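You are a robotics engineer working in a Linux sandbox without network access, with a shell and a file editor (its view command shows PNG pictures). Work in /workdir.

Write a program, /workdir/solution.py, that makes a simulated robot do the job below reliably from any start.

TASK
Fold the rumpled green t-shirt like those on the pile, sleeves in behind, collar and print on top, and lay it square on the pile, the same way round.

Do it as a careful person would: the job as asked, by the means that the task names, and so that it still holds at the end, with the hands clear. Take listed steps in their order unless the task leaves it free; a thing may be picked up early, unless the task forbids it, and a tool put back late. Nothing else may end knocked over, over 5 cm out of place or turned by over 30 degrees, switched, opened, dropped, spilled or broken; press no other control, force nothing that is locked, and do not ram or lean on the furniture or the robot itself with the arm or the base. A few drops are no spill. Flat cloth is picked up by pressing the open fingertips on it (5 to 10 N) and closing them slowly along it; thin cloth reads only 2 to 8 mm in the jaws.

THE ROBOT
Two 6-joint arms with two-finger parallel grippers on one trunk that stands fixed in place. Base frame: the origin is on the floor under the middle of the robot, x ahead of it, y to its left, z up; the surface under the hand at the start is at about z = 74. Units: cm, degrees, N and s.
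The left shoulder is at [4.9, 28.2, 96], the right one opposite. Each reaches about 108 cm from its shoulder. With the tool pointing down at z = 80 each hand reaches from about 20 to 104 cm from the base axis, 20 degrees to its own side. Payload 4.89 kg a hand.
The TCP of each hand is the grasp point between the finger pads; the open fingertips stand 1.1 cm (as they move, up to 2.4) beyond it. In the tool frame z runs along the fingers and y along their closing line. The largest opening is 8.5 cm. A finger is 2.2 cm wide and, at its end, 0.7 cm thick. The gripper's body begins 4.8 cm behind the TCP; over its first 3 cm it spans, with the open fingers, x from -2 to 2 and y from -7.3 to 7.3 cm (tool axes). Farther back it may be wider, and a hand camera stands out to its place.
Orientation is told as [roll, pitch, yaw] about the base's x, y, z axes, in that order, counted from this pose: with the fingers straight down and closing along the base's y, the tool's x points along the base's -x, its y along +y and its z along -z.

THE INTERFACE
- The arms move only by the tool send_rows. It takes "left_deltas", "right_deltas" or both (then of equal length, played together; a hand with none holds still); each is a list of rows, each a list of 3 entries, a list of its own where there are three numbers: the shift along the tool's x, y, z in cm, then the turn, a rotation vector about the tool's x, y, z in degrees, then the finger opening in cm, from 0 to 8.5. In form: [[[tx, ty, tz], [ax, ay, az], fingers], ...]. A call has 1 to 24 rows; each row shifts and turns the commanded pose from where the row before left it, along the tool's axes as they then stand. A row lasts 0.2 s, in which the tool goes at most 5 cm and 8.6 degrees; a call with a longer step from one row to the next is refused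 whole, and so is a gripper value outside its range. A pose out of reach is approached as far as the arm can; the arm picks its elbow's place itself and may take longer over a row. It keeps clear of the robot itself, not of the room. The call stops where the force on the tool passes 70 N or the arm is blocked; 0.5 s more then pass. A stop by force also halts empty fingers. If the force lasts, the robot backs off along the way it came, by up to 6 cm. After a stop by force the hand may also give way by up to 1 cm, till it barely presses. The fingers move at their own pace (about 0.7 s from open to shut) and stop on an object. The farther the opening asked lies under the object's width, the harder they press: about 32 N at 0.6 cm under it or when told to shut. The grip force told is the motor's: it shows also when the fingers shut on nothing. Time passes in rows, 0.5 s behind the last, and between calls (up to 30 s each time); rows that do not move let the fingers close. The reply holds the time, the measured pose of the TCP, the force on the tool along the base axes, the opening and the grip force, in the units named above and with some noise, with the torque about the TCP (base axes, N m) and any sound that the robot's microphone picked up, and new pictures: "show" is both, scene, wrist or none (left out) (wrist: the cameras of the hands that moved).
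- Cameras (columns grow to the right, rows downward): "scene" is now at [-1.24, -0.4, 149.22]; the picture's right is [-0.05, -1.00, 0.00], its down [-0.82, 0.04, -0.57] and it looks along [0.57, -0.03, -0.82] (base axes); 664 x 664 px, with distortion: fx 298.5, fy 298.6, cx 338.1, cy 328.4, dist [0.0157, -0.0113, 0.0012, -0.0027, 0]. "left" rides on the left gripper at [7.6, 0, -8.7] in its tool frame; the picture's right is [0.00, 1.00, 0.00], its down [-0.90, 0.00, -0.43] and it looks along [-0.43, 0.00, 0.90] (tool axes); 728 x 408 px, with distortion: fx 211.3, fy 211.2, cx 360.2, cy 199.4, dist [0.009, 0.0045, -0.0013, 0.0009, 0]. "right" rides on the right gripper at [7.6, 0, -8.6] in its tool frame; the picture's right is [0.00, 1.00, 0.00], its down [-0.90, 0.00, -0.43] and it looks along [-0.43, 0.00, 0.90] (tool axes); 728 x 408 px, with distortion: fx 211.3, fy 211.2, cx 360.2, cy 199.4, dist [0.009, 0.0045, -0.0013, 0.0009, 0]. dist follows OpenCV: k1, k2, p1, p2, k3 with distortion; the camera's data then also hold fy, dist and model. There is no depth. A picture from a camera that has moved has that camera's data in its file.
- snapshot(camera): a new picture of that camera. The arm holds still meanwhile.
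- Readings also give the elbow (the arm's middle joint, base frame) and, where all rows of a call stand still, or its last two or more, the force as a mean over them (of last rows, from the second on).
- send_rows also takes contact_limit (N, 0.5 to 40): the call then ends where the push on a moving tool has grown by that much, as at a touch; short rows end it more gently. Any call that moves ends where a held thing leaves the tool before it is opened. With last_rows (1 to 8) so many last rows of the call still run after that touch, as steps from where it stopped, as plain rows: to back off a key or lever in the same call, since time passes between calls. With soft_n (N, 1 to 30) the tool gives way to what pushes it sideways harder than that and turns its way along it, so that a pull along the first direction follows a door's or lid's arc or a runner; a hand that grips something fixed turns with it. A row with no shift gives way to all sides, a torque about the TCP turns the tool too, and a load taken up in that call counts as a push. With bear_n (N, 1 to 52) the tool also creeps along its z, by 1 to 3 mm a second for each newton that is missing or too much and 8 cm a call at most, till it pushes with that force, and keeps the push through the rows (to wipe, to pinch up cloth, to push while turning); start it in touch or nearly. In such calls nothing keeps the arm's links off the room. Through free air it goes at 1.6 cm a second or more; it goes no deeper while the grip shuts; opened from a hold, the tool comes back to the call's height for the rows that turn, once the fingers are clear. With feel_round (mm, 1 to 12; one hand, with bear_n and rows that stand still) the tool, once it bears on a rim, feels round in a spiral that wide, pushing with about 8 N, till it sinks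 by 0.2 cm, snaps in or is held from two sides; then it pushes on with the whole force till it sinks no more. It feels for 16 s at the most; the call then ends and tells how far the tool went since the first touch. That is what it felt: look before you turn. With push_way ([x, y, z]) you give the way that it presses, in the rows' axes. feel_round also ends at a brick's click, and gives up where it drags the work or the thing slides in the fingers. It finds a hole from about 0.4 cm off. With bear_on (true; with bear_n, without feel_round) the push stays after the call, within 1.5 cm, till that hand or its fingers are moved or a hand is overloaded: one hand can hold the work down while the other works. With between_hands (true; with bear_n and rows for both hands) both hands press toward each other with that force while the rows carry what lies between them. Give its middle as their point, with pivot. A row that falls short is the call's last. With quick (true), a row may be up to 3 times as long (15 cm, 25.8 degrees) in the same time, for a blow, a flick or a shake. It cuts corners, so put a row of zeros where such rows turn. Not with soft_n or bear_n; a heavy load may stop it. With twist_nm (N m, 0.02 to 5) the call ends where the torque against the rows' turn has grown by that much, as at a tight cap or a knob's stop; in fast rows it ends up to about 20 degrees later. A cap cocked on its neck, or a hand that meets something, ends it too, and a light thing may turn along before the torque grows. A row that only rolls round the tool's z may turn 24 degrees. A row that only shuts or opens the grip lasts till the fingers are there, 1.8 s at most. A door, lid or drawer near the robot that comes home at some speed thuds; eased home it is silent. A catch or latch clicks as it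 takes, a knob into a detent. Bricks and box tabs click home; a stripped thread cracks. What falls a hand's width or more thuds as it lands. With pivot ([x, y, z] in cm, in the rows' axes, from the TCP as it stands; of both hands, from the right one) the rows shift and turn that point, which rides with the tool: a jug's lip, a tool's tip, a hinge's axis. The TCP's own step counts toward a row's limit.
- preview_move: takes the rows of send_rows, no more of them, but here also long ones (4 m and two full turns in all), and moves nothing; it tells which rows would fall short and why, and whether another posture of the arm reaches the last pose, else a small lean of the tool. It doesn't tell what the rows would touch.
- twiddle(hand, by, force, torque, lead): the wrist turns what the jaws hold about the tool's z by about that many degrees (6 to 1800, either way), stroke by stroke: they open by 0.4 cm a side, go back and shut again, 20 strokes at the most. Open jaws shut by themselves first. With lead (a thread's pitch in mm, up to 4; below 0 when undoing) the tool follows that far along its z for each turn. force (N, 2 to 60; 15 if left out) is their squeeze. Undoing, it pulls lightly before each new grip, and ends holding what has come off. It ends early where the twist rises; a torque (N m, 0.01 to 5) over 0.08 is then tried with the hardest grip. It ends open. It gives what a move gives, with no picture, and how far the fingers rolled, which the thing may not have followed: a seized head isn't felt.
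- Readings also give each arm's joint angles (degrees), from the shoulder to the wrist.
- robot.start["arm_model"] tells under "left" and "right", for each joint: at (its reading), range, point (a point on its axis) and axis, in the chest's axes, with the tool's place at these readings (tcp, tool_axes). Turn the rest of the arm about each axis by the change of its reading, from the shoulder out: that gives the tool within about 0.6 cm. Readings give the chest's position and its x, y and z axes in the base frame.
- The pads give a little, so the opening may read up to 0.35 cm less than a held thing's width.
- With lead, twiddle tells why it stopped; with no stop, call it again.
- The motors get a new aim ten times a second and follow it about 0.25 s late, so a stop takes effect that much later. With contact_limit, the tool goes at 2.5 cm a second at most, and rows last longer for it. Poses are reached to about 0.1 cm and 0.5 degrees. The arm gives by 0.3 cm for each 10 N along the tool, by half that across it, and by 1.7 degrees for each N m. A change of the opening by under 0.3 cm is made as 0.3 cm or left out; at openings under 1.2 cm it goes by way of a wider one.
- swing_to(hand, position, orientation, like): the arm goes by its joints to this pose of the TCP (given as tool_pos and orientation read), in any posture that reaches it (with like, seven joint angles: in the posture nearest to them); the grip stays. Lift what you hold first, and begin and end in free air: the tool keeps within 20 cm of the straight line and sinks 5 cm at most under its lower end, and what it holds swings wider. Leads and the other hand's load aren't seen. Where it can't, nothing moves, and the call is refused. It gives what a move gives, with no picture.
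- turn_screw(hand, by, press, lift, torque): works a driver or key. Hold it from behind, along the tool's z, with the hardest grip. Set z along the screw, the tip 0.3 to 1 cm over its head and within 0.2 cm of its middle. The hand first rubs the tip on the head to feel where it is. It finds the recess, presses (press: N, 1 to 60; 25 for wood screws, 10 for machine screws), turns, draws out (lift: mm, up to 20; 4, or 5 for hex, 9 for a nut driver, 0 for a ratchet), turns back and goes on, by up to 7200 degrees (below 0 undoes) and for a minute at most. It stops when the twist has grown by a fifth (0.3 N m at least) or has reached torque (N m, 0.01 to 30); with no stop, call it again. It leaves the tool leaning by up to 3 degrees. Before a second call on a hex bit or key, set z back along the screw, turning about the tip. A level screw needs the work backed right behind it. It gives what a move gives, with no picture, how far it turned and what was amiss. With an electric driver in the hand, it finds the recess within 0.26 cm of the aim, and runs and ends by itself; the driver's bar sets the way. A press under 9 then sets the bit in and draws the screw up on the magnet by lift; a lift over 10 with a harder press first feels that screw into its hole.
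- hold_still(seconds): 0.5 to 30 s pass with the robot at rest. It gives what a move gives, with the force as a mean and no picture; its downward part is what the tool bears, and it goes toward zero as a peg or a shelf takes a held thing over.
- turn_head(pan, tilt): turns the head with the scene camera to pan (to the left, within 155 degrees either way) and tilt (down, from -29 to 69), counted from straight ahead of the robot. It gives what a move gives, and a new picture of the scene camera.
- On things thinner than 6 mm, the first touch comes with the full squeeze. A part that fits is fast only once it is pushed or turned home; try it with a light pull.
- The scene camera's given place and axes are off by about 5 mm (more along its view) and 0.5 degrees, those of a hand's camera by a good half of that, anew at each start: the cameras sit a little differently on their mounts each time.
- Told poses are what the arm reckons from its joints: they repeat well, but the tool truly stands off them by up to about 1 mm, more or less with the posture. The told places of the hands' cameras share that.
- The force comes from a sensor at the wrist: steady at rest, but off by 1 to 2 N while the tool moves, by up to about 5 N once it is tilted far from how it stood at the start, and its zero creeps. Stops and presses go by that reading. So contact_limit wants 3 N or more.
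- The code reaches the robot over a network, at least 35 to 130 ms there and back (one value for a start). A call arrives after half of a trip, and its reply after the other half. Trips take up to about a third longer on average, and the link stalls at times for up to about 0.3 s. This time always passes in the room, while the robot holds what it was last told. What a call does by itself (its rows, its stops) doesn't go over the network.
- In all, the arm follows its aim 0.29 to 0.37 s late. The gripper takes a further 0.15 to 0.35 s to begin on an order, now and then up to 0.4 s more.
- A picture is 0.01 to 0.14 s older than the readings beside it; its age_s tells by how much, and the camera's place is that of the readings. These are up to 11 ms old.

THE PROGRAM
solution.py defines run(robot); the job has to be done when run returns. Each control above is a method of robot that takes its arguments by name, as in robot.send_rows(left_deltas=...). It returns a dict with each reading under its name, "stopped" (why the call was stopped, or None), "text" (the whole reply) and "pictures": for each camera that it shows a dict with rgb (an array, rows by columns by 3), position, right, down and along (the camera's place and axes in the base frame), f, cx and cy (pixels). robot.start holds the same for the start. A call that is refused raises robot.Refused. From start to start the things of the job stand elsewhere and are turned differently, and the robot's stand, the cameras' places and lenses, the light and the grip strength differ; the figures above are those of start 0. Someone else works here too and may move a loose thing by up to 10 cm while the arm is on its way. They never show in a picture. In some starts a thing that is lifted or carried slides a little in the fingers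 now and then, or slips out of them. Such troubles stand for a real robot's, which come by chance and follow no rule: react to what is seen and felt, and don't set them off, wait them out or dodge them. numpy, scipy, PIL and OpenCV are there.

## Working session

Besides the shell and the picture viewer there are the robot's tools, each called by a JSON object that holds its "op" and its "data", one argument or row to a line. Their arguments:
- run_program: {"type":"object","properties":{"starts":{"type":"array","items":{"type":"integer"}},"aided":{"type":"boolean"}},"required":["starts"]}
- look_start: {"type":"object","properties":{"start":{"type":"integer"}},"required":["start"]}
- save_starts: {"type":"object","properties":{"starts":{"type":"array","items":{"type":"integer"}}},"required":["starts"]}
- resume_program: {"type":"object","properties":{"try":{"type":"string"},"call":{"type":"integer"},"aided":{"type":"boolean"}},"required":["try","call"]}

Start 0 reads:
time_s: 0.0
left_tool_pos: [56.35, 24.76, 105.18]
left_orientation: [0.1, -0.1, 0.0]
left_contact_force: [0.0, 0.0, 0.0]
left_ft_torque: [0.0, 0.0, 0.0]
left_width: 8.52
left_grip_force: 0.0
left_joint angles: [4.4, 4.5, 0.0, 98.8, 103.4, 90.1, 4.3]
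left_elbow: [9.29, 41.09, 138.41]
right_tool_pos: [52.74, -19.05, 101.15]
right_orientation: [0.0, 0.0, 0.0]
right_contact_force: [0.0, 0.0, 0.0]
right_ft_torque: [0.0, 0.0, 0.0]
right_width: 8.52
right_grip_force: 0.0
right_joint angles: [11.3, 4.5, 0.0, 104.9, 109.4, 90.0, 11.3]
right_elbow: [9.12, -40.69, 138.4]
chest position: [0.0, 0.01, 96.01]
chest axes: [[1.0, 0.0, 0.0], [0.0, 1.0, 0.0], [0.0, 0.0, 1.0]]
head pan, tilt: [-3.1, 55.4]
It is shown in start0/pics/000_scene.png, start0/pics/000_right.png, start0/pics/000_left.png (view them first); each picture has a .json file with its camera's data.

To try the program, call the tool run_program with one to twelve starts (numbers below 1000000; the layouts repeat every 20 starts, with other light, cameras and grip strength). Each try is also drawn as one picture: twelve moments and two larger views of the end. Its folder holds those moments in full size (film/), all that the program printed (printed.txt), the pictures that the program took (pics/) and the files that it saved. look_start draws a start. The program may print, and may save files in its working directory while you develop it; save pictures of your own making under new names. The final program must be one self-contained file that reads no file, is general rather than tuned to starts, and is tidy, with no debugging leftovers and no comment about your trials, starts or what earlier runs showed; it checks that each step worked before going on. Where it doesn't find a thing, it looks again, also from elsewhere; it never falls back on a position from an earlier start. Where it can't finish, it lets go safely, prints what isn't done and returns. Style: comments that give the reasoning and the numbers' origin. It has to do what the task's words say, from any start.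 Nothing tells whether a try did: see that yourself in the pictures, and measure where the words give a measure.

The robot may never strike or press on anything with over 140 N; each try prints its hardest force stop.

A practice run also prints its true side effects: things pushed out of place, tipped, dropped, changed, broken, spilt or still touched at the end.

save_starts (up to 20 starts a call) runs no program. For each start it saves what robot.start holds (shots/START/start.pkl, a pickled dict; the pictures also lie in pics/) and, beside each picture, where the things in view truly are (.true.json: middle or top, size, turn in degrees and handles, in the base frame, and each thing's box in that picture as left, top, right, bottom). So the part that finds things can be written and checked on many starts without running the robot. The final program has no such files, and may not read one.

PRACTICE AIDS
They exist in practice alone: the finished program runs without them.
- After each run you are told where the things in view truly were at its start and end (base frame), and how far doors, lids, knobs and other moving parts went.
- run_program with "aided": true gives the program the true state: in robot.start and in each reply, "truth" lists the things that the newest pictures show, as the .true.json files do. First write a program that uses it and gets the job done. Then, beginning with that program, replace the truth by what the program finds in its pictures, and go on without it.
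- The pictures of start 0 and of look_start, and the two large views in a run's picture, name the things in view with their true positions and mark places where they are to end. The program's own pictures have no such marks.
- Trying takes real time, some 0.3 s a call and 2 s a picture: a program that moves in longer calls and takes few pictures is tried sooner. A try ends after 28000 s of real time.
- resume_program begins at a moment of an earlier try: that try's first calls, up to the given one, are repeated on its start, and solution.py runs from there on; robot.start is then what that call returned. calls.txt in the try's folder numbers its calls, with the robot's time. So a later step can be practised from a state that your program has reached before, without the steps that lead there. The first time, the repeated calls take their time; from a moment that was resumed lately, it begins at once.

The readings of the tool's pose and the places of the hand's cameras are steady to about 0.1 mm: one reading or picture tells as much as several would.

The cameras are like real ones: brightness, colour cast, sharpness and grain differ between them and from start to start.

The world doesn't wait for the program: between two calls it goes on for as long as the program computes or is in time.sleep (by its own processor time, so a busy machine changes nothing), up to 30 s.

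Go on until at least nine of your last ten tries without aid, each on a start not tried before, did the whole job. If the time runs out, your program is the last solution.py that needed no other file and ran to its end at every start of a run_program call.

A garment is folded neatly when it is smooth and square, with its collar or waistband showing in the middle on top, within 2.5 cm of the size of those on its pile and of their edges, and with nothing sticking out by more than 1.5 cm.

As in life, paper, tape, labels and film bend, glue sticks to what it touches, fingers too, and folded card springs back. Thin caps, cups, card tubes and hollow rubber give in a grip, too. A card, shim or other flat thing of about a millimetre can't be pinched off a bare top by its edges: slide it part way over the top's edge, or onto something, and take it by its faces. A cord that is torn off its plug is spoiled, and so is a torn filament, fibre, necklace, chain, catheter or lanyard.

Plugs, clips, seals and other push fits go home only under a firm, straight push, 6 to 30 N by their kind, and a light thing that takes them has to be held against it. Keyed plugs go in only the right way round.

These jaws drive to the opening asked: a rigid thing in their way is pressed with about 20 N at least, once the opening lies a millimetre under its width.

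```bash
cd /workdir; ls -laR . | head -50; cat start0/pics/*.json; nproc; free -g; python3 -c "import sys; print(sys.version)"; pip list 2>/dev/null
```

```text
.:
total 16
drwxr-xr-x  4 agent agent 4096 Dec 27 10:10 .
drwxr-xr-x 22 root  root  4096 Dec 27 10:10 ..
drwxr-xr-x  2 agent agent 4096 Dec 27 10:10 pics
drwxr-xr-x  3 agent agent 4096 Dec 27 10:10 start0

./pics:
total 8
drwxr-xr-x 2 agent agent 4096 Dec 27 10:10 .
drwxr-xr-x 4 agent agent 4096 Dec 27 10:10 ..

./start0:
total 12
drwxr-xr-x 3 agent agent 4096 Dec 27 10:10 .
drwxr-xr-x 4 agent agent 4096 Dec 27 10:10 ..
drwxr-xr-x 2 agent agent 4096 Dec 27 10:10 pics

./start0/pics:
total 1408
drwxr-xr-x 2 agent agent   4096 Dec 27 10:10 .
drwxr-xr-x 3 agent agent   4096 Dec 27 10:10 ..
-rw-r--r-- 1 agent agent    269 Jan  1  1970 000_left.json
-rw-r--r-- 1 agent agent 365248 Jan  1  1970 000_left.png
-rw-r--r-- 1 agent agent    271 Jan  1  1970 000_right.json
-rw-r--r-- 1 agent agent 452876 Jan  1  1970 000_right.png
-rw-r--r-- 1 agent agent    275 Jan  1  1970 000_scene.json
-rw-r--r-- 1 agent agent 595485 Jan  1  1970 000_scene.png
{"position": [48.69, 24.77, 113.86], "right": [-0.001, 1.0, 0.0003], "down": [0.9025, 0.0008, 0.4307], "along": [0.4307, 0.0007, -0.9025], "f": 211.3, "cx": 360.2, "cy": 199.4, "fy": 211.2, "dist": [0.009, 0.0045, -0.0013, 0.0009, 0], "model": "radial", "age_s": 0.076}{"position": [45.19, -19.07, 109.82], "right": [-0.0011, 1.0, -0.0007], "down": [0.903, 0.0013, 0.4296], "along": [0.4296, -0.0001, -0.903], "f": 211.3, "cx": 360.2, "cy": 199.4, "fy": 211.2, "dist": [0.009, 0.0045, -0.0013, 0.0009, 0], "model": "radial", "age_s": 0.093}{"position": [-1.24, -0.4, 149.22], "right": [-0.0543, -0.9985, 0.0], "down": [-0.8221, 0.0447, -0.5676], "along": [0.5667, -0.0308, -0.8233], "f": 298.5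, "cx": 338.1, "cy": 328.4, "fy": 298.6, "dist": [0.0157, -0.0113, 0.0012, -0.0027, 0], "model": "radial", "age_s": 0.101}2
               total        used        free      shared  buff/cache   available
Mem:               3           0           3           0           0           3
Swap:              0           0           0
3.13.15 (main, Aug  5 2026, 12:25:43) [GCC 15.3.0]
```

View /workdir/start0/pics/000_scene.png

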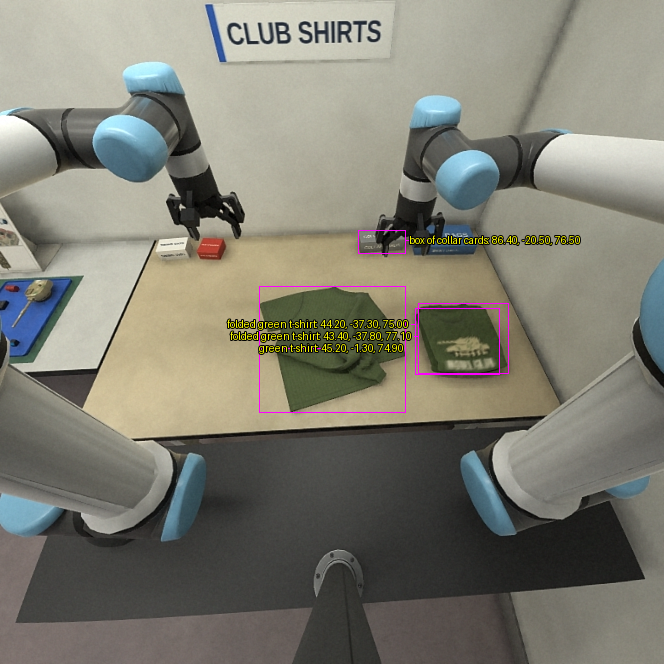

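View /workdir/start0/pics/000_left.png

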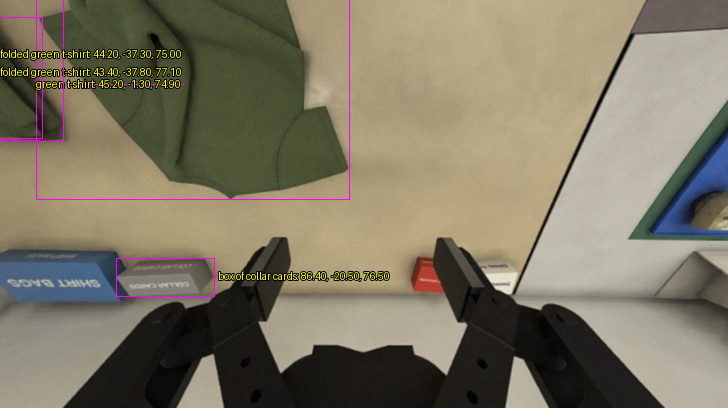

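View /workdir/start0/pics/000_right.png

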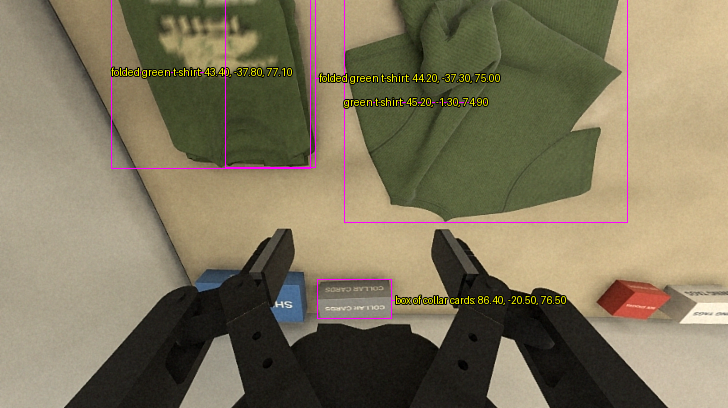

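{"op": "save_starts", "data": {
  "starts": [0,1,2,3,4,5,6,7,8,9,10,11,12,13,14,15,16,17,18,19]
}}

```text
shots/0: start.pkl, pics/000_scene.true.json, pics/000_right.true.json, pics/000_left.true.json
shots/1: start.pkl, pics/000_scene.true.json, pics/000_right.true.json, pics/000_left.true.json
shots/2: start.pkl, pics/000_scene.true.json, pics/000_right.true.json, pics/000_left.true.json
shots/3: start.pkl, pics/000_scene.true.json, pics/000_right.true.json, pics/000_left.true.json
shots/4: start.pkl, pics/000_scene.true.json, pics/000_right.true.json, pics/000_left.true.json
shots/5: start.pkl, pics/000_scene.true.json, pics/000_right.true.json, pics/000_left.true.json
shots/6: start.pkl, pics/000_scene.true.json, pics/000_right.true.json, pics/000_left.true.json
shots/7: start.pkl, pics/000_scene.true.json, pics/000_right.true.json, pics/000_left.true.json
shots/8: start.pkl, pics/000_scene.true.json, pics/000_right.true.json, pics/000_left.true.json
shots/9: start.pkl, pics/000_scene.true.json, pics/000_right.true.json, pics/000_left.true.json
shots/10: start.pkl, pics/000_scene.true.json, pics/000_right.true.json, pics/000_left.true.json
shots/11: start.pkl, pics/000_scene.true.json, pics/000_right.true.json, pics/000_left.true.json
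shots/12: start.pkl, pics/000_scene.true.json, pics/000_right.true.json, pics/000_left.true.json
shots/13: start.pkl, pics/000_scene.true.json, pics/000_right.true.json, pics/000_left.true.json
shots/14: start.pkl, pics/000_scene.true.json, pics/000_right.true.json, pics/000_left.true.json
shots/15: start.pkl, pics/000_scene.true.json, pics/000_right.true.json, pics/000_left.true.json
shots/16: start.pkl, pics/000_scene.true.json, pics/000_right.true.json, pics/000_left.true.json
shots/17: start.pkl, pics/000_scene.true.json, pics/000_right.true.json, pics/000_left.true.json
shots/18: start.pkl, pics/000_scene.true.json, pics/000_right.true.json, pics/000_left.true.json
shots/19: start.pkl, pics/000_scene.true.json, pics/000_right.true.json, pics/000_left.true.json
```

```bash
cd /workdir; python3 -c "
import numpy, scipy, cv2, PIL
print(numpy.__version__, scipy.__version__, cv2.__version__, PIL.__version__)
"; which gcc g++ cc; python3 -c "import matplotlib" ; python3 -c "import numba"; python3 -c "import mujoco"
```

```text
2.3.5 1.16.1 4.12.0 12.3.0which: no gcc in (/usr/local/sbin:/usr/local/bin:/usr/sbin:/usr/bin:/sbin:/bin)
which: no g++ in (/usr/local/sbin:/usr/local/bin:/usr/sbin:/usr/bin:/sbin:/bin)
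which: no cc in (/usr/local/sbin:/usr/local/bin:/usr/sbin:/usr/bin:/sbin:/bin)
Traceback (most recent call last):
  File "<string>", line 1, in <module>
    import matplotlib
ModuleNotFoundError: No module named 'matplotlib'
Traceback (most recent call last):
  File "<string>", line 1, in <module>
    import numba
ModuleNotFoundError: No module named 'numba'
```

```bash
cd /workdir; ls shots/0 shots/0/pics; cat shots/0/pics/000_scene.true.json; echo; python3 -c "
import pickle
d=pickle.load(open('shots/0/start.pkl','rb'))
for k,v in d.items():
    if k=='pictures':
        for c,p in v.items(): print(c,{a:(b if a!='rgb' else b.shape) for a,b in p.items()})
    else: print(k,':',v)
"
python3 - <<'E'
import json
for i in range(20):
    t=json.load(open(f'/workdir/shots/{i}/pics/000_scene.true.json'))
    print(i, json.dumps(t)[:900])
E
```

```text
shots/0:
pics
start.pkl

shots/0/pics:
000_left.json
000_left.png
000_left.true.json
000_right.json
000_right.png
000_right.true.json
000_scene.json
000_scene.png
000_scene.true.json
{"time_s": 0.0, "things": [{"name": "green t-shirt", "centre": [45.2, -1.3, 74.9], "corners": [[24.3, 10.7, 74.3], [38.9, -21.4, 74.2], [63.2, -13.5, 74.2], [60.3, 22.3, 74.3]], "top_z": 80.2, "own_corners": [[35.3, -8.3, 74.2], [24.3, 10.7, 74.3], [61.2, 21.4, 74.2], [40.1, -21.7, 74.1]], "lies_open": 0.69, "neck": [64.1, -7.5, 74.2], "box": [259, 286, 405, 412]}, {"name": "folded green t-shirt", "centre": [43.4, -37.8, 77.1], "size": [21.5, 24.4, 2.1], "yaw": -89.0, "tilt": 0, "foot_top_z": [76.1, 78.1], "box": [418, 303, 508, 373]}, {"name": "folded green t-shirt", "centre": [44.2, -37.3, 75.0], "size": [21.5, 24.4, 2.1], "yaw": -91.0, "tilt": 0, "foot_top_z": [73.8, 76.2], "box": [415, 308, 499, 374]}, {"name": "box of collar cards", "centre":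 [86.4, -20.5, 76.5], "size": [16.0, 6.0, 5.0], "yaw": -87.0, "tilt": 0, "foot_top_z": [74.0, 79.0], "box": [358, 230, 405, 253]}]}
stopped : None
text : time_s: 0.0
left_tool_pos: [56.35, 24.76, 105.18]
left_orientation: [0.1, -0.1, 0.0]
left_contact_force: [0.0, 0.0, 0.0]
left_ft_torque: [0.0, 0.0, 0.0]
left_width: 8.52
left_grip_force: 0.0
left_joint angles: [4.4, 4.5, 0.0, 98.8, 103.4, 90.1, 4.3]
left_elbow: [9.29, 41.09, 138.41]
right_tool_pos: [52.74, -19.05, 101.15]
right_orientation: [0.0, 0.0, 0.0]
right_contact_force: [0.0, 0.0, 0.0]
right_ft_torque: [0.0, 0.0, 0.0]
right_width: 8.52
right_grip_force: 0.0
right_joint angles: [11.3, 4.5, 0.0, 104.9, 109.4, 90.0, 11.3]
right_elbow: [9.12, -40.69, 138.4]
chest position: [0.0, 0.01, 96.01]
chest axes: [[1.0, 0.0, 0.0], [0.0, 1.0, 0.0], [0.0, 0.0, 1.0]]
head pan, tilt: [-3.1, 55.4]
time_s : 0.0
left_tool_pos : [56.35, 24.76, 105.18]
left_orientation : [0.1, -0.1, 0.0]
left_contact_force : [0.0, 0.0, 0.0]
left_ft_torque : [0.0, 0.0, 0.0]
left_width : 8.52
left_grip_force : 0.0
left_joint angles : [4.4, 4.5, 0.0, 98.8, 103.4, 90.1, 4.3]
left_elbow : [9.29, 41.09, 138.41]
right_tool_pos : [52.74, -19.05, 101.15]
right_orientation : [0.0, 0.0, 0.0]
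right_contact_force : [0.0, 0.0, 0.0]
right_ft_torque : [0.0, 0.0, 0.0]
right_width : 8.52
right_grip_force : 0.0
right_joint angles : [11.3, 4.5, 0.0, 104.9, 109.4, 90.0, 11.3]
right_elbow : [9.12, -40.69, 138.4]
chest position : [0.0, 0.01, 96.01]
chest axes : [[1.0, 0.0, 0.0], [0.0, 1.0, 0.0], [0.0, 0.0, 1.0]]
head pan, tilt : [-3.1, 55.4]
scene {'position': array([ -1.24,  -0.4 , 149.22]), 'right': array([-0.0543, -0.9985,  0.    ]), 'down': array([-0.8221,  0.0447, -0.5676]), 'along': array([ 0.5667, -0.0308, -0.8233]), 'f': 298.5, 'cx': 338.1, 'cy': 328.4, 'fy': 298.6, 'dist': array([ 0.0157, -0.0113,  0.0012, -0.0027,  0.    ]), 'model': 'radial', 'age_s': 0.101, 'rgb': (664, 664, 3)}
right {'position': array([ 45.19, -19.07, 109.82]), 'right': array([-1.1e-03,  1.0e+00, -7.0e-04]), 'down': array([0.903 , 0.0013, 0.4296]), 'along': array([ 4.296e-01, -1.000e-04, -9.030e-01]), 'f': 211.3, 'cx': 360.2, 'cy': 199.4, 'fy': 211.2, 'dist': array([ 0.009 ,  0.0045, -0.0013,  0.0009,  0.    ]), 'model': 'radial', 'age_s': 0.093, 'rgb': (408, 728, 3)}
left {'position': array([ 48.69,  24.77, 113.86]), 'right': array([-1.e-03,  1.e+00,  3.e-04]), 'down': array([9.025e-01, 8.000e-04, 4.307e-01]), 'along': array([ 4.307e-01,  7.000e-04, -9.025e-01]), 'f': 211.3, 'cx': 360.2, 'cy': 199.4, 'fy': 211.2, 'dist': array([ 0.009 ,  0.0045, -0.0013,  0.0009,  0.    ]), 'model': 'radial', 'age_s': 0.076, 'rgb': (408, 728, 3)}
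arm_model : {'left': {'at': [4.35, 4.48, 0.0, 98.81, 103.38, 90.08, 4.33], 'range': [[-170.0, 170.0], [-95.0, 112.0], [0.0, 0.0], [2.0, 164.0], [-66.0, 273.0], [-170.0, 170.0], [-175.0, 175.0]], 'point': [[6.0, 42.0, 0.0], [4.95, 28.24, 0.0], [4.95, 28.24, 0.0], [9.26, 41.05, 42.37], [47.3, 38.15, 33.36], [46.33, 25.49, 33.36], [56.32, 24.74, 23.38]], 'axis': [[0.0, 0.0, -1.0], [0.0759, 0.9971, 0.0], [0.0, 0.0, 0.0], [0.0759, 0.9971, 0.0], [-0.0759, -0.9971, 0.0], [0.9971, -0.0759, 0.0016], [-0.0017, -0.0012, 1.0]], 'slides': [False, False, False, False, False, False, False], 'tcp': [56.35, 24.76, 9.17], 'tool_axes': [[-1.0, 0.0004, -0.0017], [0.0004, 1.0, 0.0012], [0.0017, 0.0012, -1.0]]}, 'right': {'at': [11.25, 4.5, 0.0, 104.9, 109.43, 90.0, 11.26], 'range': [[-170.0, 170.0], [-95.0, 112.0], [0.0, 0.0], [2.0, 164.0], [-66.0, 273.0], [-170.0, 170.0], [-175.0, 175.0]], 'point': [[6.0, -42.0, 0.0], [3.31, -28.47, 0.0], [3.31, -28.47, 0.0], [9.14, -40.66, 42.37], [45.4, -33.45, 29.35], [42.92, -20.99, 29.35], [52.73, -19.04, 19.35]], 'axis': [[0.0, 0.0, 1.0], [-0.1952, 0.9808, 0.0], [0.0, 0.0, 0.0], [-0.1952, 0.9808, 0.0], [0.1952, -0.9808, 0.0], [-0.9808, -0.1952, -0.0005], [0.0005, 0.0001, -1.0]], 'slides': [False, False, False, False, False, False, False], 'tcp': [52.74, -19.04, 5.15], 'tool_axes': [[-1.0, 0.0001, -0.0005], [0.0001, 1.0, 0.0001], [0.0005, 0.0001, -1.0]]}}
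0 {"time_s": 0.0, "things": [{"name": "green t-shirt", "centre": [45.2, -1.3, 74.9], "corners": [[24.3, 10.7, 74.3], [38.9, -21.4, 74.2], [63.2, -13.5, 74.2], [60.3, 22.3, 74.3]], "top_z": 80.2, "own_corners": [[35.3, -8.3, 74.2], [24.3, 10.7, 74.3], [61.2, 21.4, 74.2], [40.1, -21.7, 74.1]], "lies_open": 0.69, "neck": [64.1, -7.5, 74.2], "box": [259, 286, 405, 412]}, {"name": "folded green t-shirt", "centre": [43.4, -37.8, 77.1], "size": [21.5, 24.4, 2.1], "yaw": -89.0, "tilt": 0, "foot_top_z": [76.1, 78.1], "box": [418, 303, 508, 373]}, {"name": "folded green t-shirt", "centre": [44.2, -37.3, 75.0], "size": [21.5, 24.4, 2.1], "yaw": -91.0, "tilt": 0, "foot_top_z": [73.8, 76.2], "box": [415, 308, 499, 374]}, {"name": "box of collar cards", "centre": [86.4, -20.5, 76.5], "size": [16.0, 6.0, 5.0], "yaw": -87.0, "tilt": 0, "foot_top_z": [74.0, 79.0], "box": [358, 230, 405, 253]}]}
1 {"time_s": 0.0, "things": [{"name": "green t-shirt", "centre": [54.4, 8.7, 74.9], "corners": [[31.9, 17.5, 74.3], [51.2, -12.1, 74.2], [74.0, -0.6, 74.2], [65.8, 34.3, 74.3]], "top_z": 80.2, "own_corners": [[45.6, 0.3, 74.2], [31.9, 17.5, 74.3], [66.8, 33.5, 74.2], [52.4, -12.2, 74.1]], "lies_open": 0.68, "neck": [74.1, 5.4, 74.2], "box": [306, 317, 445, 430]}, {"name": "folded green t-shirt", "centre": [48.4, -37.8, 77.1], "size": [21.5, 24.4, 2.1], "yaw": -89.0, "tilt": 0, "foot_top_z": [76.1, 78.1], "box": [504, 382, 608, 481]}, {"name": "folded green t-shirt", "centre": [49.2, -37.3, 75.0], "size": [21.5, 24.4, 2.1], "yaw": -91.0, "tilt": 0, "foot_top_z": [73.8, 76.2], "box": [500, 382, 597, 482]}, {"name": "box of collar cards", "centre": [91.4, -20.5, 76.5], "size": [16.0, 6.0, 5.0], "yaw": -87.0, "tilt": 0, "foot_top_z": [74.0, 79.0], "box": [453, 288, 506, 317]}]}
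2 {"time_s": 0.0, "things": [{"name": "green t-shirt", "centre": [55.3, -0.3, 74.9], "corners": [[34.1, 11.1, 74.3], [49.7, -20.6, 74.2], [73.7, -11.9, 74.2], [69.8, 23.7, 74.3]], "top_z": 80.2, "own_corners": [[45.6, -7.6, 74.2], [34.1, 11.1, 74.3], [70.6, 22.9, 74.2], [50.9, -20.8, 74.1]], "lies_open": 0.68, "neck": [74.5, -6.0, 74.2], "box": [252, 264, 389, 376]}, {"name": "folded green t-shirt", "centre": [48.4, -42.8, 77.1], "size": [21.5, 24.4, 2.1], "yaw": -89.0, "tilt": 0, "foot_top_z": [76.1, 78.1], "box": [422, 287, 507, 351]}, {"name": "folded green t-shirt", "centre": [49.2, -42.3, 75.0], "size": [21.5, 24.4, 2.1], "yaw": -91.0, "tilt": 0, "foot_top_z": [73.8, 76.2], "box": [419, 293, 500, 353]}, {"name": "box of size stickers", "centre": [91.4, 36.5, 75.7], "size": [7.5, 7.5, 3.5], "yaw": -97.0, "tilt": 0, "foot_top_z": [74.0, 77.5], "box": [208, 229, 236, 251]}, {"name": "box
3 {"time_s": 0.0, "things": [{"name": "green t-shirt", "centre": [56.3, 0.7, 74.9], "corners": [[34.2, 10.4, 74.3], [52.3, -20.0, 74.2], [75.5, -9.4, 74.2], [68.7, 25.8, 74.3]], "top_z": 80.2, "own_corners": [[47.2, -7.4, 74.2], [34.2, 10.4, 74.3], [69.6, 25.0, 74.2], [53.5, -20.1, 74.1]], "lies_open": 0.68, "neck": [75.8, -3.4, 74.2], "box": [281, 293, 414, 401]}, {"name": "folded green t-shirt", "centre": [48.4, -42.8, 77.1], "size": [21.5, 24.4, 2.1], "yaw": -89.0, "tilt": 0, "foot_top_z": [76.1, 78.1], "box": [454, 333, 544, 402]}, {"name": "folded green t-shirt", "centre": [49.2, -42.3, 75.0], "size": [21.5, 24.4, 2.1], "yaw": -91.0, "tilt": 0, "foot_top_z": [73.8, 76.2], "box": [450, 334, 534, 403]}, {"name": "box of shirt bags", "centre": [91.4, -48.5, 76.0], "size": [22.0, 12.0, 4.0], "yaw": -92.0, "tilt": 0, "foot_top_z": [74.0, 78.0], "box": [447, 257, 514, 289]}, {"name": "box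 o
4 {"time_s": 0.0, "things": [{"name": "green t-shirt", "centre": [51.3, 4.6, 74.9], "corners": [[32.6, 19.7, 74.3], [41.9, -14.4, 74.2], [67.2, -10.3, 74.2], [69.9, 25.4, 74.3]], "top_z": 80.2, "own_corners": [[40.4, -0.8, 74.2], [32.6, 19.7, 74.3], [70.6, 24.4, 74.2], [43.1, -14.8, 74.1]], "lies_open": 0.68, "neck": [69.0, -4.6, 74.2], "box": [288, 274, 428, 390]}, {"name": "folded green t-shirt", "centre": [48.4, -37.8, 77.1], "size": [21.5, 24.4, 2.1], "yaw": -89.0, "tilt": 0, "foot_top_z": [76.1, 78.1], "box": [476, 319, 574, 404]}, {"name": "folded green t-shirt", "centre": [49.2, -37.3, 75.0], "size": [21.5, 24.4, 2.1], "yaw": -91.0, "tilt": 0, "foot_top_z": [73.8, 76.2], "box": [473, 321, 563, 405]}]}
5 {"time_s": 0.0, "things": [{"name": "green t-shirt", "centre": [43.0, -4.2, 74.9], "corners": [[22.8, 8.8, 74.3], [35.9, -24.0, 74.2], [60.5, -17.2, 74.2], [59.3, 18.6, 74.3]], "top_z": 80.2, "own_corners": [[32.8, -10.7, 74.2], [22.8, 8.8, 74.3], [60.1, 17.7, 74.2], [37.1, -24.3, 74.1]], "lies_open": 0.68, "neck": [61.7, -11.3, 74.2], "box": [245, 234, 420, 385]}, {"name": "folded green t-shirt", "centre": [43.4, -47.8, 77.1], "size": [21.5, 24.4, 2.1], "yaw": -89.0, "tilt": 0, "foot_top_z": [76.1, 78.1], "box": [460, 244, 567, 324]}, {"name": "folded green t-shirt", "centre": [44.2, -47.3, 75.0], "size": [21.5, 24.4, 2.1], "yaw": -91.0, "tilt": 0, "foot_top_z": [73.8, 76.2], "box": [456, 252, 556, 327]}]}
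6 {"time_s": 0.0, "things": [{"name": "green t-shirt", "centre": [60.8, -4.6, 74.9], "corners": [[37.0, -1.2, 74.3], [62.5, -25.6, 74.2], [82.1, -9.2, 74.2], [66.1, 22.9, 74.3]], "top_z": 80.2, "own_corners": [[54.2, -14.8, 74.2], [37.0, -1.2, 74.3], [67.3, 22.4, 74.2], [63.7, -25.4, 74.1]], "lies_open": 0.69, "neck": [80.8, -3.3, 74.2], "box": [239, 294, 386, 408]}, {"name": "folded green t-shirt", "centre": [53.4, -47.8, 77.1], "size": [21.5, 24.4, 2.1], "yaw": -89.0, "tilt": 0, "foot_top_z": [76.1, 78.1], "box": [422, 311, 509, 373]}, {"name": "folded green t-shirt", "centre": [54.2, -47.3, 75.0], "size": [21.5, 24.4, 2.1], "yaw": -91.0, "tilt": 0, "foot_top_z": [73.8, 76.2], "box": [419, 319, 502, 374]}]}
7 {"time_s": 0.0, "things": [{"name": "green t-shirt", "centre": [52.6, -0.1, 74.9], "corners": [[31.7, 11.8, 74.3], [46.5, -20.3, 74.2], [70.7, -12.2, 74.2], [67.6, 23.6, 74.3]], "top_z": 80.2, "own_corners": [[42.7, -7.2, 74.2], [31.7, 11.8, 74.3], [68.4, 22.7, 74.2], [47.7, -20.5, 74.1]], "lies_open": 0.68, "neck": [71.6, -6.2, 74.2], "box": [275, 248, 420, 366]}, {"name": "folded green t-shirt", "centre": [48.4, -37.8, 77.1], "size": [21.5, 24.4, 2.1], "yaw": -89.0, "tilt": 0, "foot_top_z": [76.1, 78.1], "box": [442, 283, 531, 357]}, {"name": "folded green t-shirt", "centre": [49.2, -37.3, 75.0], "size": [21.5, 24.4, 2.1], "yaw": -91.0, "tilt": 0, "foot_top_z": [73.8, 76.2], "box": [439, 286, 522, 359]}, {"name": "box of size stickers", "centre": [91.4, 41.5, 75.7], "size": [7.5, 7.5, 3.5], "yaw": -97.0, "tilt": 0, "foot_top_z": [74.0, 77.5], "box": [218, 192, 249, 217]}, {"name": "box
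8 {"time_s": 0.0, "things": [{"name": "green t-shirt", "centre": [57.8, -10.2, 74.9], "corners": [[35.5, -1.1, 74.3], [54.3, -31.0, 74.2], [77.3, -19.9, 74.2], [69.7, 15.1, 74.3]], "top_z": 80.3, "own_corners": [[48.9, -18.5, 74.2], [35.5, -1.1, 74.3], [70.6, 14.3, 74.2], [55.6, -31.1, 74.1]], "lies_open": 0.68, "neck": [77.5, -13.9, 74.2], "box": [253, 288, 401, 404]}, {"name": "folded green t-shirt", "centre": [53.4, -47.8, 77.1], "size": [21.5, 24.4, 2.1], "yaw": -89.0, "tilt": 0, "foot_top_z": [76.1, 78.1], "box": [414, 297, 500, 357]}, {"name": "folded green t-shirt", "centre": [54.2, -47.3, 75.0], "size": [21.5, 24.4, 2.1], "yaw": -91.0, "tilt": 0, "foot_top_z": [73.8, 76.2], "box": [410, 305, 494, 360]}]}
9 {"time_s": 0.0, "things": [{"name": "green t-shirt", "centre": [54.0, 7.1, 74.9], "corners": [[35.9, 22.9, 74.3], [43.9, -11.5, 74.2], [69.3, -8.4, 74.2], [73.4, 27.2, 74.3]], "top_z": 80.2, "own_corners": [[42.9, 2.1, 74.2], [35.9, 22.9, 74.3], [74.1, 26.1, 74.2], [45.0, -11.9, 74.1]], "lies_open": 0.68, "neck": [71.3, -2.8, 74.2], "box": [294, 298, 418, 402]}, {"name": "folded green t-shirt", "centre": [48.4, -37.8, 77.1], "size": [21.5, 24.4, 2.1], "yaw": -89.0, "tilt": 0, "foot_top_z": [76.1, 78.1], "box": [472, 353, 563, 435]}, {"name": "folded green t-shirt", "centre": [49.2, -37.3, 75.0], "size": [21.5, 24.4, 2.1], "yaw": -91.0, "tilt": 0, "foot_top_z": [73.8, 76.2], "box": [468, 354, 552, 437]}, {"name": "box of collar cards", "centre": [91.4, -20.5, 76.5], "size": [16.0, 6.0, 5.0], "yaw": -87.0, "tilt": 0, "foot_top_z": [74.0, 79.0], "box": [425, 271, 473, 296]}]}
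10 {"time_s": 0.0, "things": [{"name": "green t-shirt", "centre": [45.1, -6.5, 74.9], "corners": [[22.9, 2.8, 74.3], [41.5, -27.2, 74.2], [64.5, -16.3, 74.2], [57.1, 18.8, 74.3]], "top_z": 80.2, "own_corners": [[36.2, -14.7, 74.2], [22.9, 2.8, 74.3], [58.1, 18.0, 74.2], [42.7, -27.3, 74.1]], "lies_open": 0.68, "neck": [64.7, -10.3, 74.2], "box": [269, 280, 437, 422]}, {"name": "folded green t-shirt", "centre": [43.4, -47.8, 77.1], "size": [21.5, 24.4, 2.1], "yaw": -89.0, "tilt": 0, "foot_top_z": [76.1, 78.1], "box": [467, 300, 570, 376]}, {"name": "folded green t-shirt", "centre": [44.2, -47.3, 75.0], "size": [21.5, 24.4, 2.1], "yaw": -91.0, "tilt": 0, "foot_top_z": [73.8, 76.2], "box": [463, 305, 560, 379]}, {"name": "box of size stickers", "centre": [86.4, 31.5, 75.7], "size": [7.5, 7.5, 3.5], "yaw": -97.0, "tilt": 0, "foot_top_z": [74.0, 77.5], "box": [222, 224, 252, 249]}, {"name": "box
11 {"time_s": 0.0, "things": [{"name": "green t-shirt", "centre": [66.0, -5.3, 74.9], "corners": [[42.2, -1.5, 74.3], [67.3, -26.4, 74.2], [87.2, -10.3, 74.2], [71.8, 22.1, 74.3]], "top_z": 80.2, "own_corners": [[59.2, -15.4, 74.2], [42.2, -1.5, 74.3], [72.9, 21.5, 74.2], [68.5, -26.1, 74.1]], "lies_open": 0.69, "neck": [86.0, -4.4, 74.2], "box": [266, 318, 424, 438]}, {"name": "folded green t-shirt", "centre": [58.4, -47.8, 77.1], "size": [21.5, 24.4, 2.1], "yaw": -89.0, "tilt": 0, "foot_top_z": [76.1, 78.1], "box": [462, 349, 562, 417]}, {"name": "folded green t-shirt", "centre": [59.2, -47.3, 75.0], "size": [21.5, 24.4, 2.1], "yaw": -91.0, "tilt": 0, "foot_top_z": [73.8, 76.2], "box": [458, 352, 554, 420]}]}
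12 {"time_s": 0.0, "things": [{"name": "green t-shirt", "centre": [55.3, -5.5, 74.9], "corners": [[33.5, 4.8, 74.3], [50.8, -26.1, 74.2], [74.3, -16.1, 74.2], [68.4, 19.3, 74.3]], "top_z": 80.2, "own_corners": [[46.0, -13.3, 74.2], [33.5, 4.8, 74.3], [69.3, 18.4, 74.2], [52.0, -26.2, 74.1]], "lies_open": 0.69, "neck": [74.7, -10.1, 74.2], "box": [243, 295, 396, 420]}, {"name": "box of size stickers", "centre": [91.4, 36.5, 75.7], "size": [7.5, 7.5, 3.5], "yaw": -97.0, "tilt": 0, "foot_top_z": [74.0, 77.5], "box": [179, 266, 209, 288]}, {"name": "box of swing tags", "centre": [91.4, 49.5, 76.2], "size": [10.0, 6.5, 4.5], "yaw": -86.0, "tilt": 0, "foot_top_z": [74.0, 78.5], "box": [135, 267, 174, 293]}, {"name": "folded green t-shirt", "centre": [48.4, -42.8, 77.1], "size": [21.5, 24.4, 2.1], "yaw": -89.0, "tilt": 0, "foot_top_z": [76.1, 78.1], "box": [412, 312, 506, 381]}, {"name": "folded g
13 {"time_s": 0.0, "things": [{"name": "green t-shirt", "centre": [54.1, 6.4, 74.9], "corners": [[32.0, 16.0, 74.3], [50.2, -14.3, 74.2], [73.4, -3.6, 74.2], [66.4, 31.6, 74.3]], "top_z": 80.2, "own_corners": [[45.0, -1.7, 74.2], [32.0, 16.0, 74.3], [67.3, 30.8, 74.2], [51.4, -14.4, 74.1]], "lies_open": 0.68, "neck": [73.6, 2.4, 74.2], "box": [305, 287, 435, 391]}, {"name": "box of collar cards", "centre": [86.4, -20.5, 76.5], "size": [16.0, 6.0, 5.0], "yaw": -87.0, "tilt": 0, "foot_top_z": [74.0, 79.0], "box": [436, 264, 486, 292]}, {"name": "folded green t-shirt", "centre": [43.4, -37.8, 77.1], "size": [21.5, 24.4, 2.1], "yaw": -89.0, "tilt": 0, "foot_top_z": [76.1, 78.1], "box": [482, 356, 575, 449]}, {"name": "folded green t-shirt", "centre": [44.2, -37.3, 75.0], "size": [21.5, 24.4, 2.1], "yaw": -91.0, "tilt": 0, "foot_top_z": [73.8, 76.2], "box": [478, 357, 562, 449]}, {"name":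 "box o
14 {"time_s": 0.0, "things": [{"name": "green t-shirt", "centre": [53.0, -0.4, 74.9], "corners": [[29.1, 2.6, 74.3], [55.0, -21.4, 74.2], [74.3, -4.7, 74.2], [57.9, 27.2, 74.3]], "top_z": 80.2, "own_corners": [[46.5, -10.7, 74.2], [29.1, 2.6, 74.3], [59.0, 26.7, 74.2], [56.2, -21.1, 74.1]], "lies_open": 0.69, "neck": [72.9, 1.1, 74.2], "box": [293, 288, 462, 425]}, {"name": "folded green t-shirt", "centre": [43.4, -42.8, 77.1], "size": [21.5, 24.4, 2.1], "yaw": -89.0, "tilt": 0, "foot_top_z": [76.1, 78.1], "box": [508, 359, 617, 459]}, {"name": "folded green t-shirt", "centre": [44.2, -42.3, 75.0], "size": [21.5, 24.4, 2.1], "yaw": -91.0, "tilt": 0, "foot_top_z": [73.8, 76.2], "box": [504, 360, 603, 460]}, {"name": "box of size stickers", "centre": [86.4, 36.5, 75.7], "size": [7.5, 7.5, 3.5], "yaw": -97.0, "tilt": 0, "foot_top_z": [74.0, 77.5], "box": [277, 233, 306, 258]}, {"name": "box of
15 {"time_s": 0.0, "things": [{"name": "green t-shirt", "centre": [53.0, 3.4, 74.9], "corners": [[40.2, -13.4, 74.2], [65.8, -14.3, 74.2], [75.3, 20.3, 74.3], [37.5, 21.8, 74.3]], "top_z": 80.2, "own_corners": [[41.3, 0.2, 74.2], [37.5, 21.8, 74.3], [75.8, 19.2, 74.2], [41.3, -14.0, 74.1]], "lies_open": 0.68, "neck": [68.7, -9.0, 74.2], "box": [267, 290, 411, 412]}, {"name": "folded green t-shirt", "centre": [48.4, -37.8, 77.1], "size": [21.5, 24.4, 2.1], "yaw": -89.0, "tilt": 0, "foot_top_z": [76.1, 78.1], "box": [457, 334, 556, 415]}, {"name": "folded green t-shirt", "centre": [49.2, -37.3, 75.0], "size": [21.5, 24.4, 2.1], "yaw": -91.0, "tilt": 0, "foot_top_z": [73.8, 76.2], "box": [453, 337, 547, 417]}, {"name": "box of collar cards", "centre": [91.4, -20.5, 76.5], "size": [16.0, 6.0, 5.0], "yaw": -87.0, "tilt": 0, "foot_top_z": [74.0, 79.0], "box": [397, 249, 449, 272]},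 {"name": "box 
16 {"time_s": 0.0, "things": [{"name": "green t-shirt", "centre": [55.8, -2.5, 74.9], "corners": [[34.9, 9.5, 74.3], [49.5, -22.6, 74.2], [73.8, -14.7, 74.2], [70.9, 21.1, 74.3]], "top_z": 80.2, "own_corners": [[45.9, -9.5, 74.2], [34.9, 9.5, 74.3], [71.8, 20.2, 74.3], [50.7, -22.9, 74.1]], "lies_open": 0.68, "neck": [74.7, -8.8, 74.2], "box": [272, 281, 400, 385]}, {"name": "folded green t-shirt", "centre": [48.4, -37.8, 77.1], "size": [21.5, 24.4, 2.1], "yaw": -89.0, "tilt": 0, "foot_top_z": [76.1, 78.1], "box": [411, 309, 493, 372]}, {"name": "folded green t-shirt", "centre": [49.2, -37.3, 75.0], "size": [21.5, 24.4, 2.1], "yaw": -91.0, "tilt": 0, "foot_top_z": [73.8, 76.2], "box": [409, 314, 485, 374]}, {"name": "box of size stickers", "centre": [91.4, 41.5, 75.7], "size": [7.5, 7.5, 3.5], "yaw": -97.0, "tilt": 0, "foot_top_z": [74.0, 77.5], "box": [212, 247, 239, 266]}, {"name": "box o
17 {"time_s": 0.0, "things": [{"name": "green t-shirt", "centre": [61.6, 0.7, 74.9], "corners": [[38.8, 8.6, 74.3], [59.2, -20.3, 74.2], [81.6, -7.9, 74.2], [72.0, 26.7, 74.3]], "top_z": 80.2, "own_corners": [[53.1, -8.1, 74.2], [38.8, 8.6, 74.3], [73.0, 25.9, 74.2], [60.4, -20.3, 74.1]], "lies_open": 0.68, "neck": [81.4, -1.9, 74.2], "box": [236, 312, 385, 431]}, {"name": "folded green t-shirt", "centre": [53.4, -42.8, 77.1], "size": [21.5, 24.4, 2.1], "yaw": -89.0, "tilt": 0, "foot_top_z": [76.1, 78.1], "box": [423, 333, 516, 400]}, {"name": "folded green t-shirt", "centre": [54.2, -42.3, 75.0], "size": [21.5, 24.4, 2.1], "yaw": -91.0, "tilt": 0, "foot_top_z": [73.8, 76.2], "box": [420, 341, 509, 403]}]}
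18 {"time_s": 0.0, "things": [{"name": "green t-shirt", "centre": [52.5, -0.3, 74.9], "corners": [[36.2, 17.4, 74.3], [40.6, -17.6, 74.2], [66.1, -17.3, 74.2], [74.0, 17.7, 74.3]], "top_z": 80.2, "own_corners": [[41.0, -4.0, 74.2], [36.2, 17.4, 74.3], [74.5, 16.6, 74.3], [41.6, -18.2, 74.1]], "lies_open": 0.68, "neck": [68.8, -11.9, 74.2], "box": [235, 300, 382, 423]}, {"name": "folded green t-shirt", "centre": [48.4, -42.8, 77.1], "size": [21.5, 24.4, 2.1], "yaw": -89.0, "tilt": 0, "foot_top_z": [76.1, 78.1], "box": [420, 312, 523, 387]}, {"name": "folded green t-shirt", "centre": [49.2, -42.3, 75.0], "size": [21.5, 24.4, 2.1], "yaw": -91.0, "tilt": 0, "foot_top_z": [73.8, 76.2], "box": [417, 321, 513, 389]}]}
19 {"time_s": 0.0, "things": [{"name": "green t-shirt", "centre": [57.3, 1.4, 74.9], "corners": [[44.2, -15.1, 74.2], [69.7, -16.5, 74.2], [80.0, 17.9, 74.3], [42.2, 20.2, 74.3]], "top_z": 80.2, "own_corners": [[45.6, -1.5, 74.2], [42.2, 20.2, 74.3], [80.4, 16.8, 74.2], [45.3, -15.8, 74.1]], "lies_open": 0.68, "neck": [72.8, -11.3, 74.2], "box": [305, 265, 450, 386]}, {"name": "folded green t-shirt", "centre": [53.4, -42.8, 77.1], "size": [21.5, 24.4, 2.1], "yaw": -89.0, "tilt": 0, "foot_top_z": [76.1, 78.1], "box": [510, 326, 610, 414]}, {"name": "folded green t-shirt", "centre": [54.2, -42.3, 75.0], "size": [21.5, 24.4, 2.1], "yaw": -91.0, "tilt": 0, "foot_top_z": [73.8, 76.2], "box": [506, 328, 599, 415]}, {"name": "box of size stickers", "centre": [96.4, 36.5, 75.7], "size": [7.5, 7.5, 3.5], "yaw": -97.0, "tilt": 0, "foot_top_z": [74.0, 77.5], "box": [290, 214, 310, 234]}]}
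```

```bash
cd /workdir; mkdir -p v; python3 - <<'E'
import pickle, cv2, numpy as np
ims=[]
for i in range(20):
    d=pickle.load(open(f'shots/{i}/start.pkl','rb'))
    im=d['pictures']['scene']['rgb'][:,:,::-1].copy()
    cv2.putText(im,str(i),(10,40),0,1.2,(0,0,255),2)
    ims.append(im)
    print(im.shape)
for k in range(0,20,6):
    a=ims[k:k+6]
    a=[cv2.resize(x,(664,664)) for x in a]
    while len(a)<6:a.append(a[0]*0)
    cv2.imwrite(f'v/all{k//6}.png',np.vstack([np.hstack(a[:3]),np.hstack(a[3:])]))
E
```

```text
(664, 664, 3)
(664, 664, 3)
(664, 664, 3)
(664, 664, 3)
(664, 664, 3)
(664, 664, 3)
(664, 664, 3)
(664, 664, 3)
(664, 664, 3)
(664, 664, 3)
(664, 664, 3)
(664, 664, 3)
(664, 664, 3)
(664, 664, 3)
(664, 664, 3)
(664, 664, 3)
(664, 664, 3)
(664, 664, 3)
(664, 664, 3)
(664, 664, 3)
```

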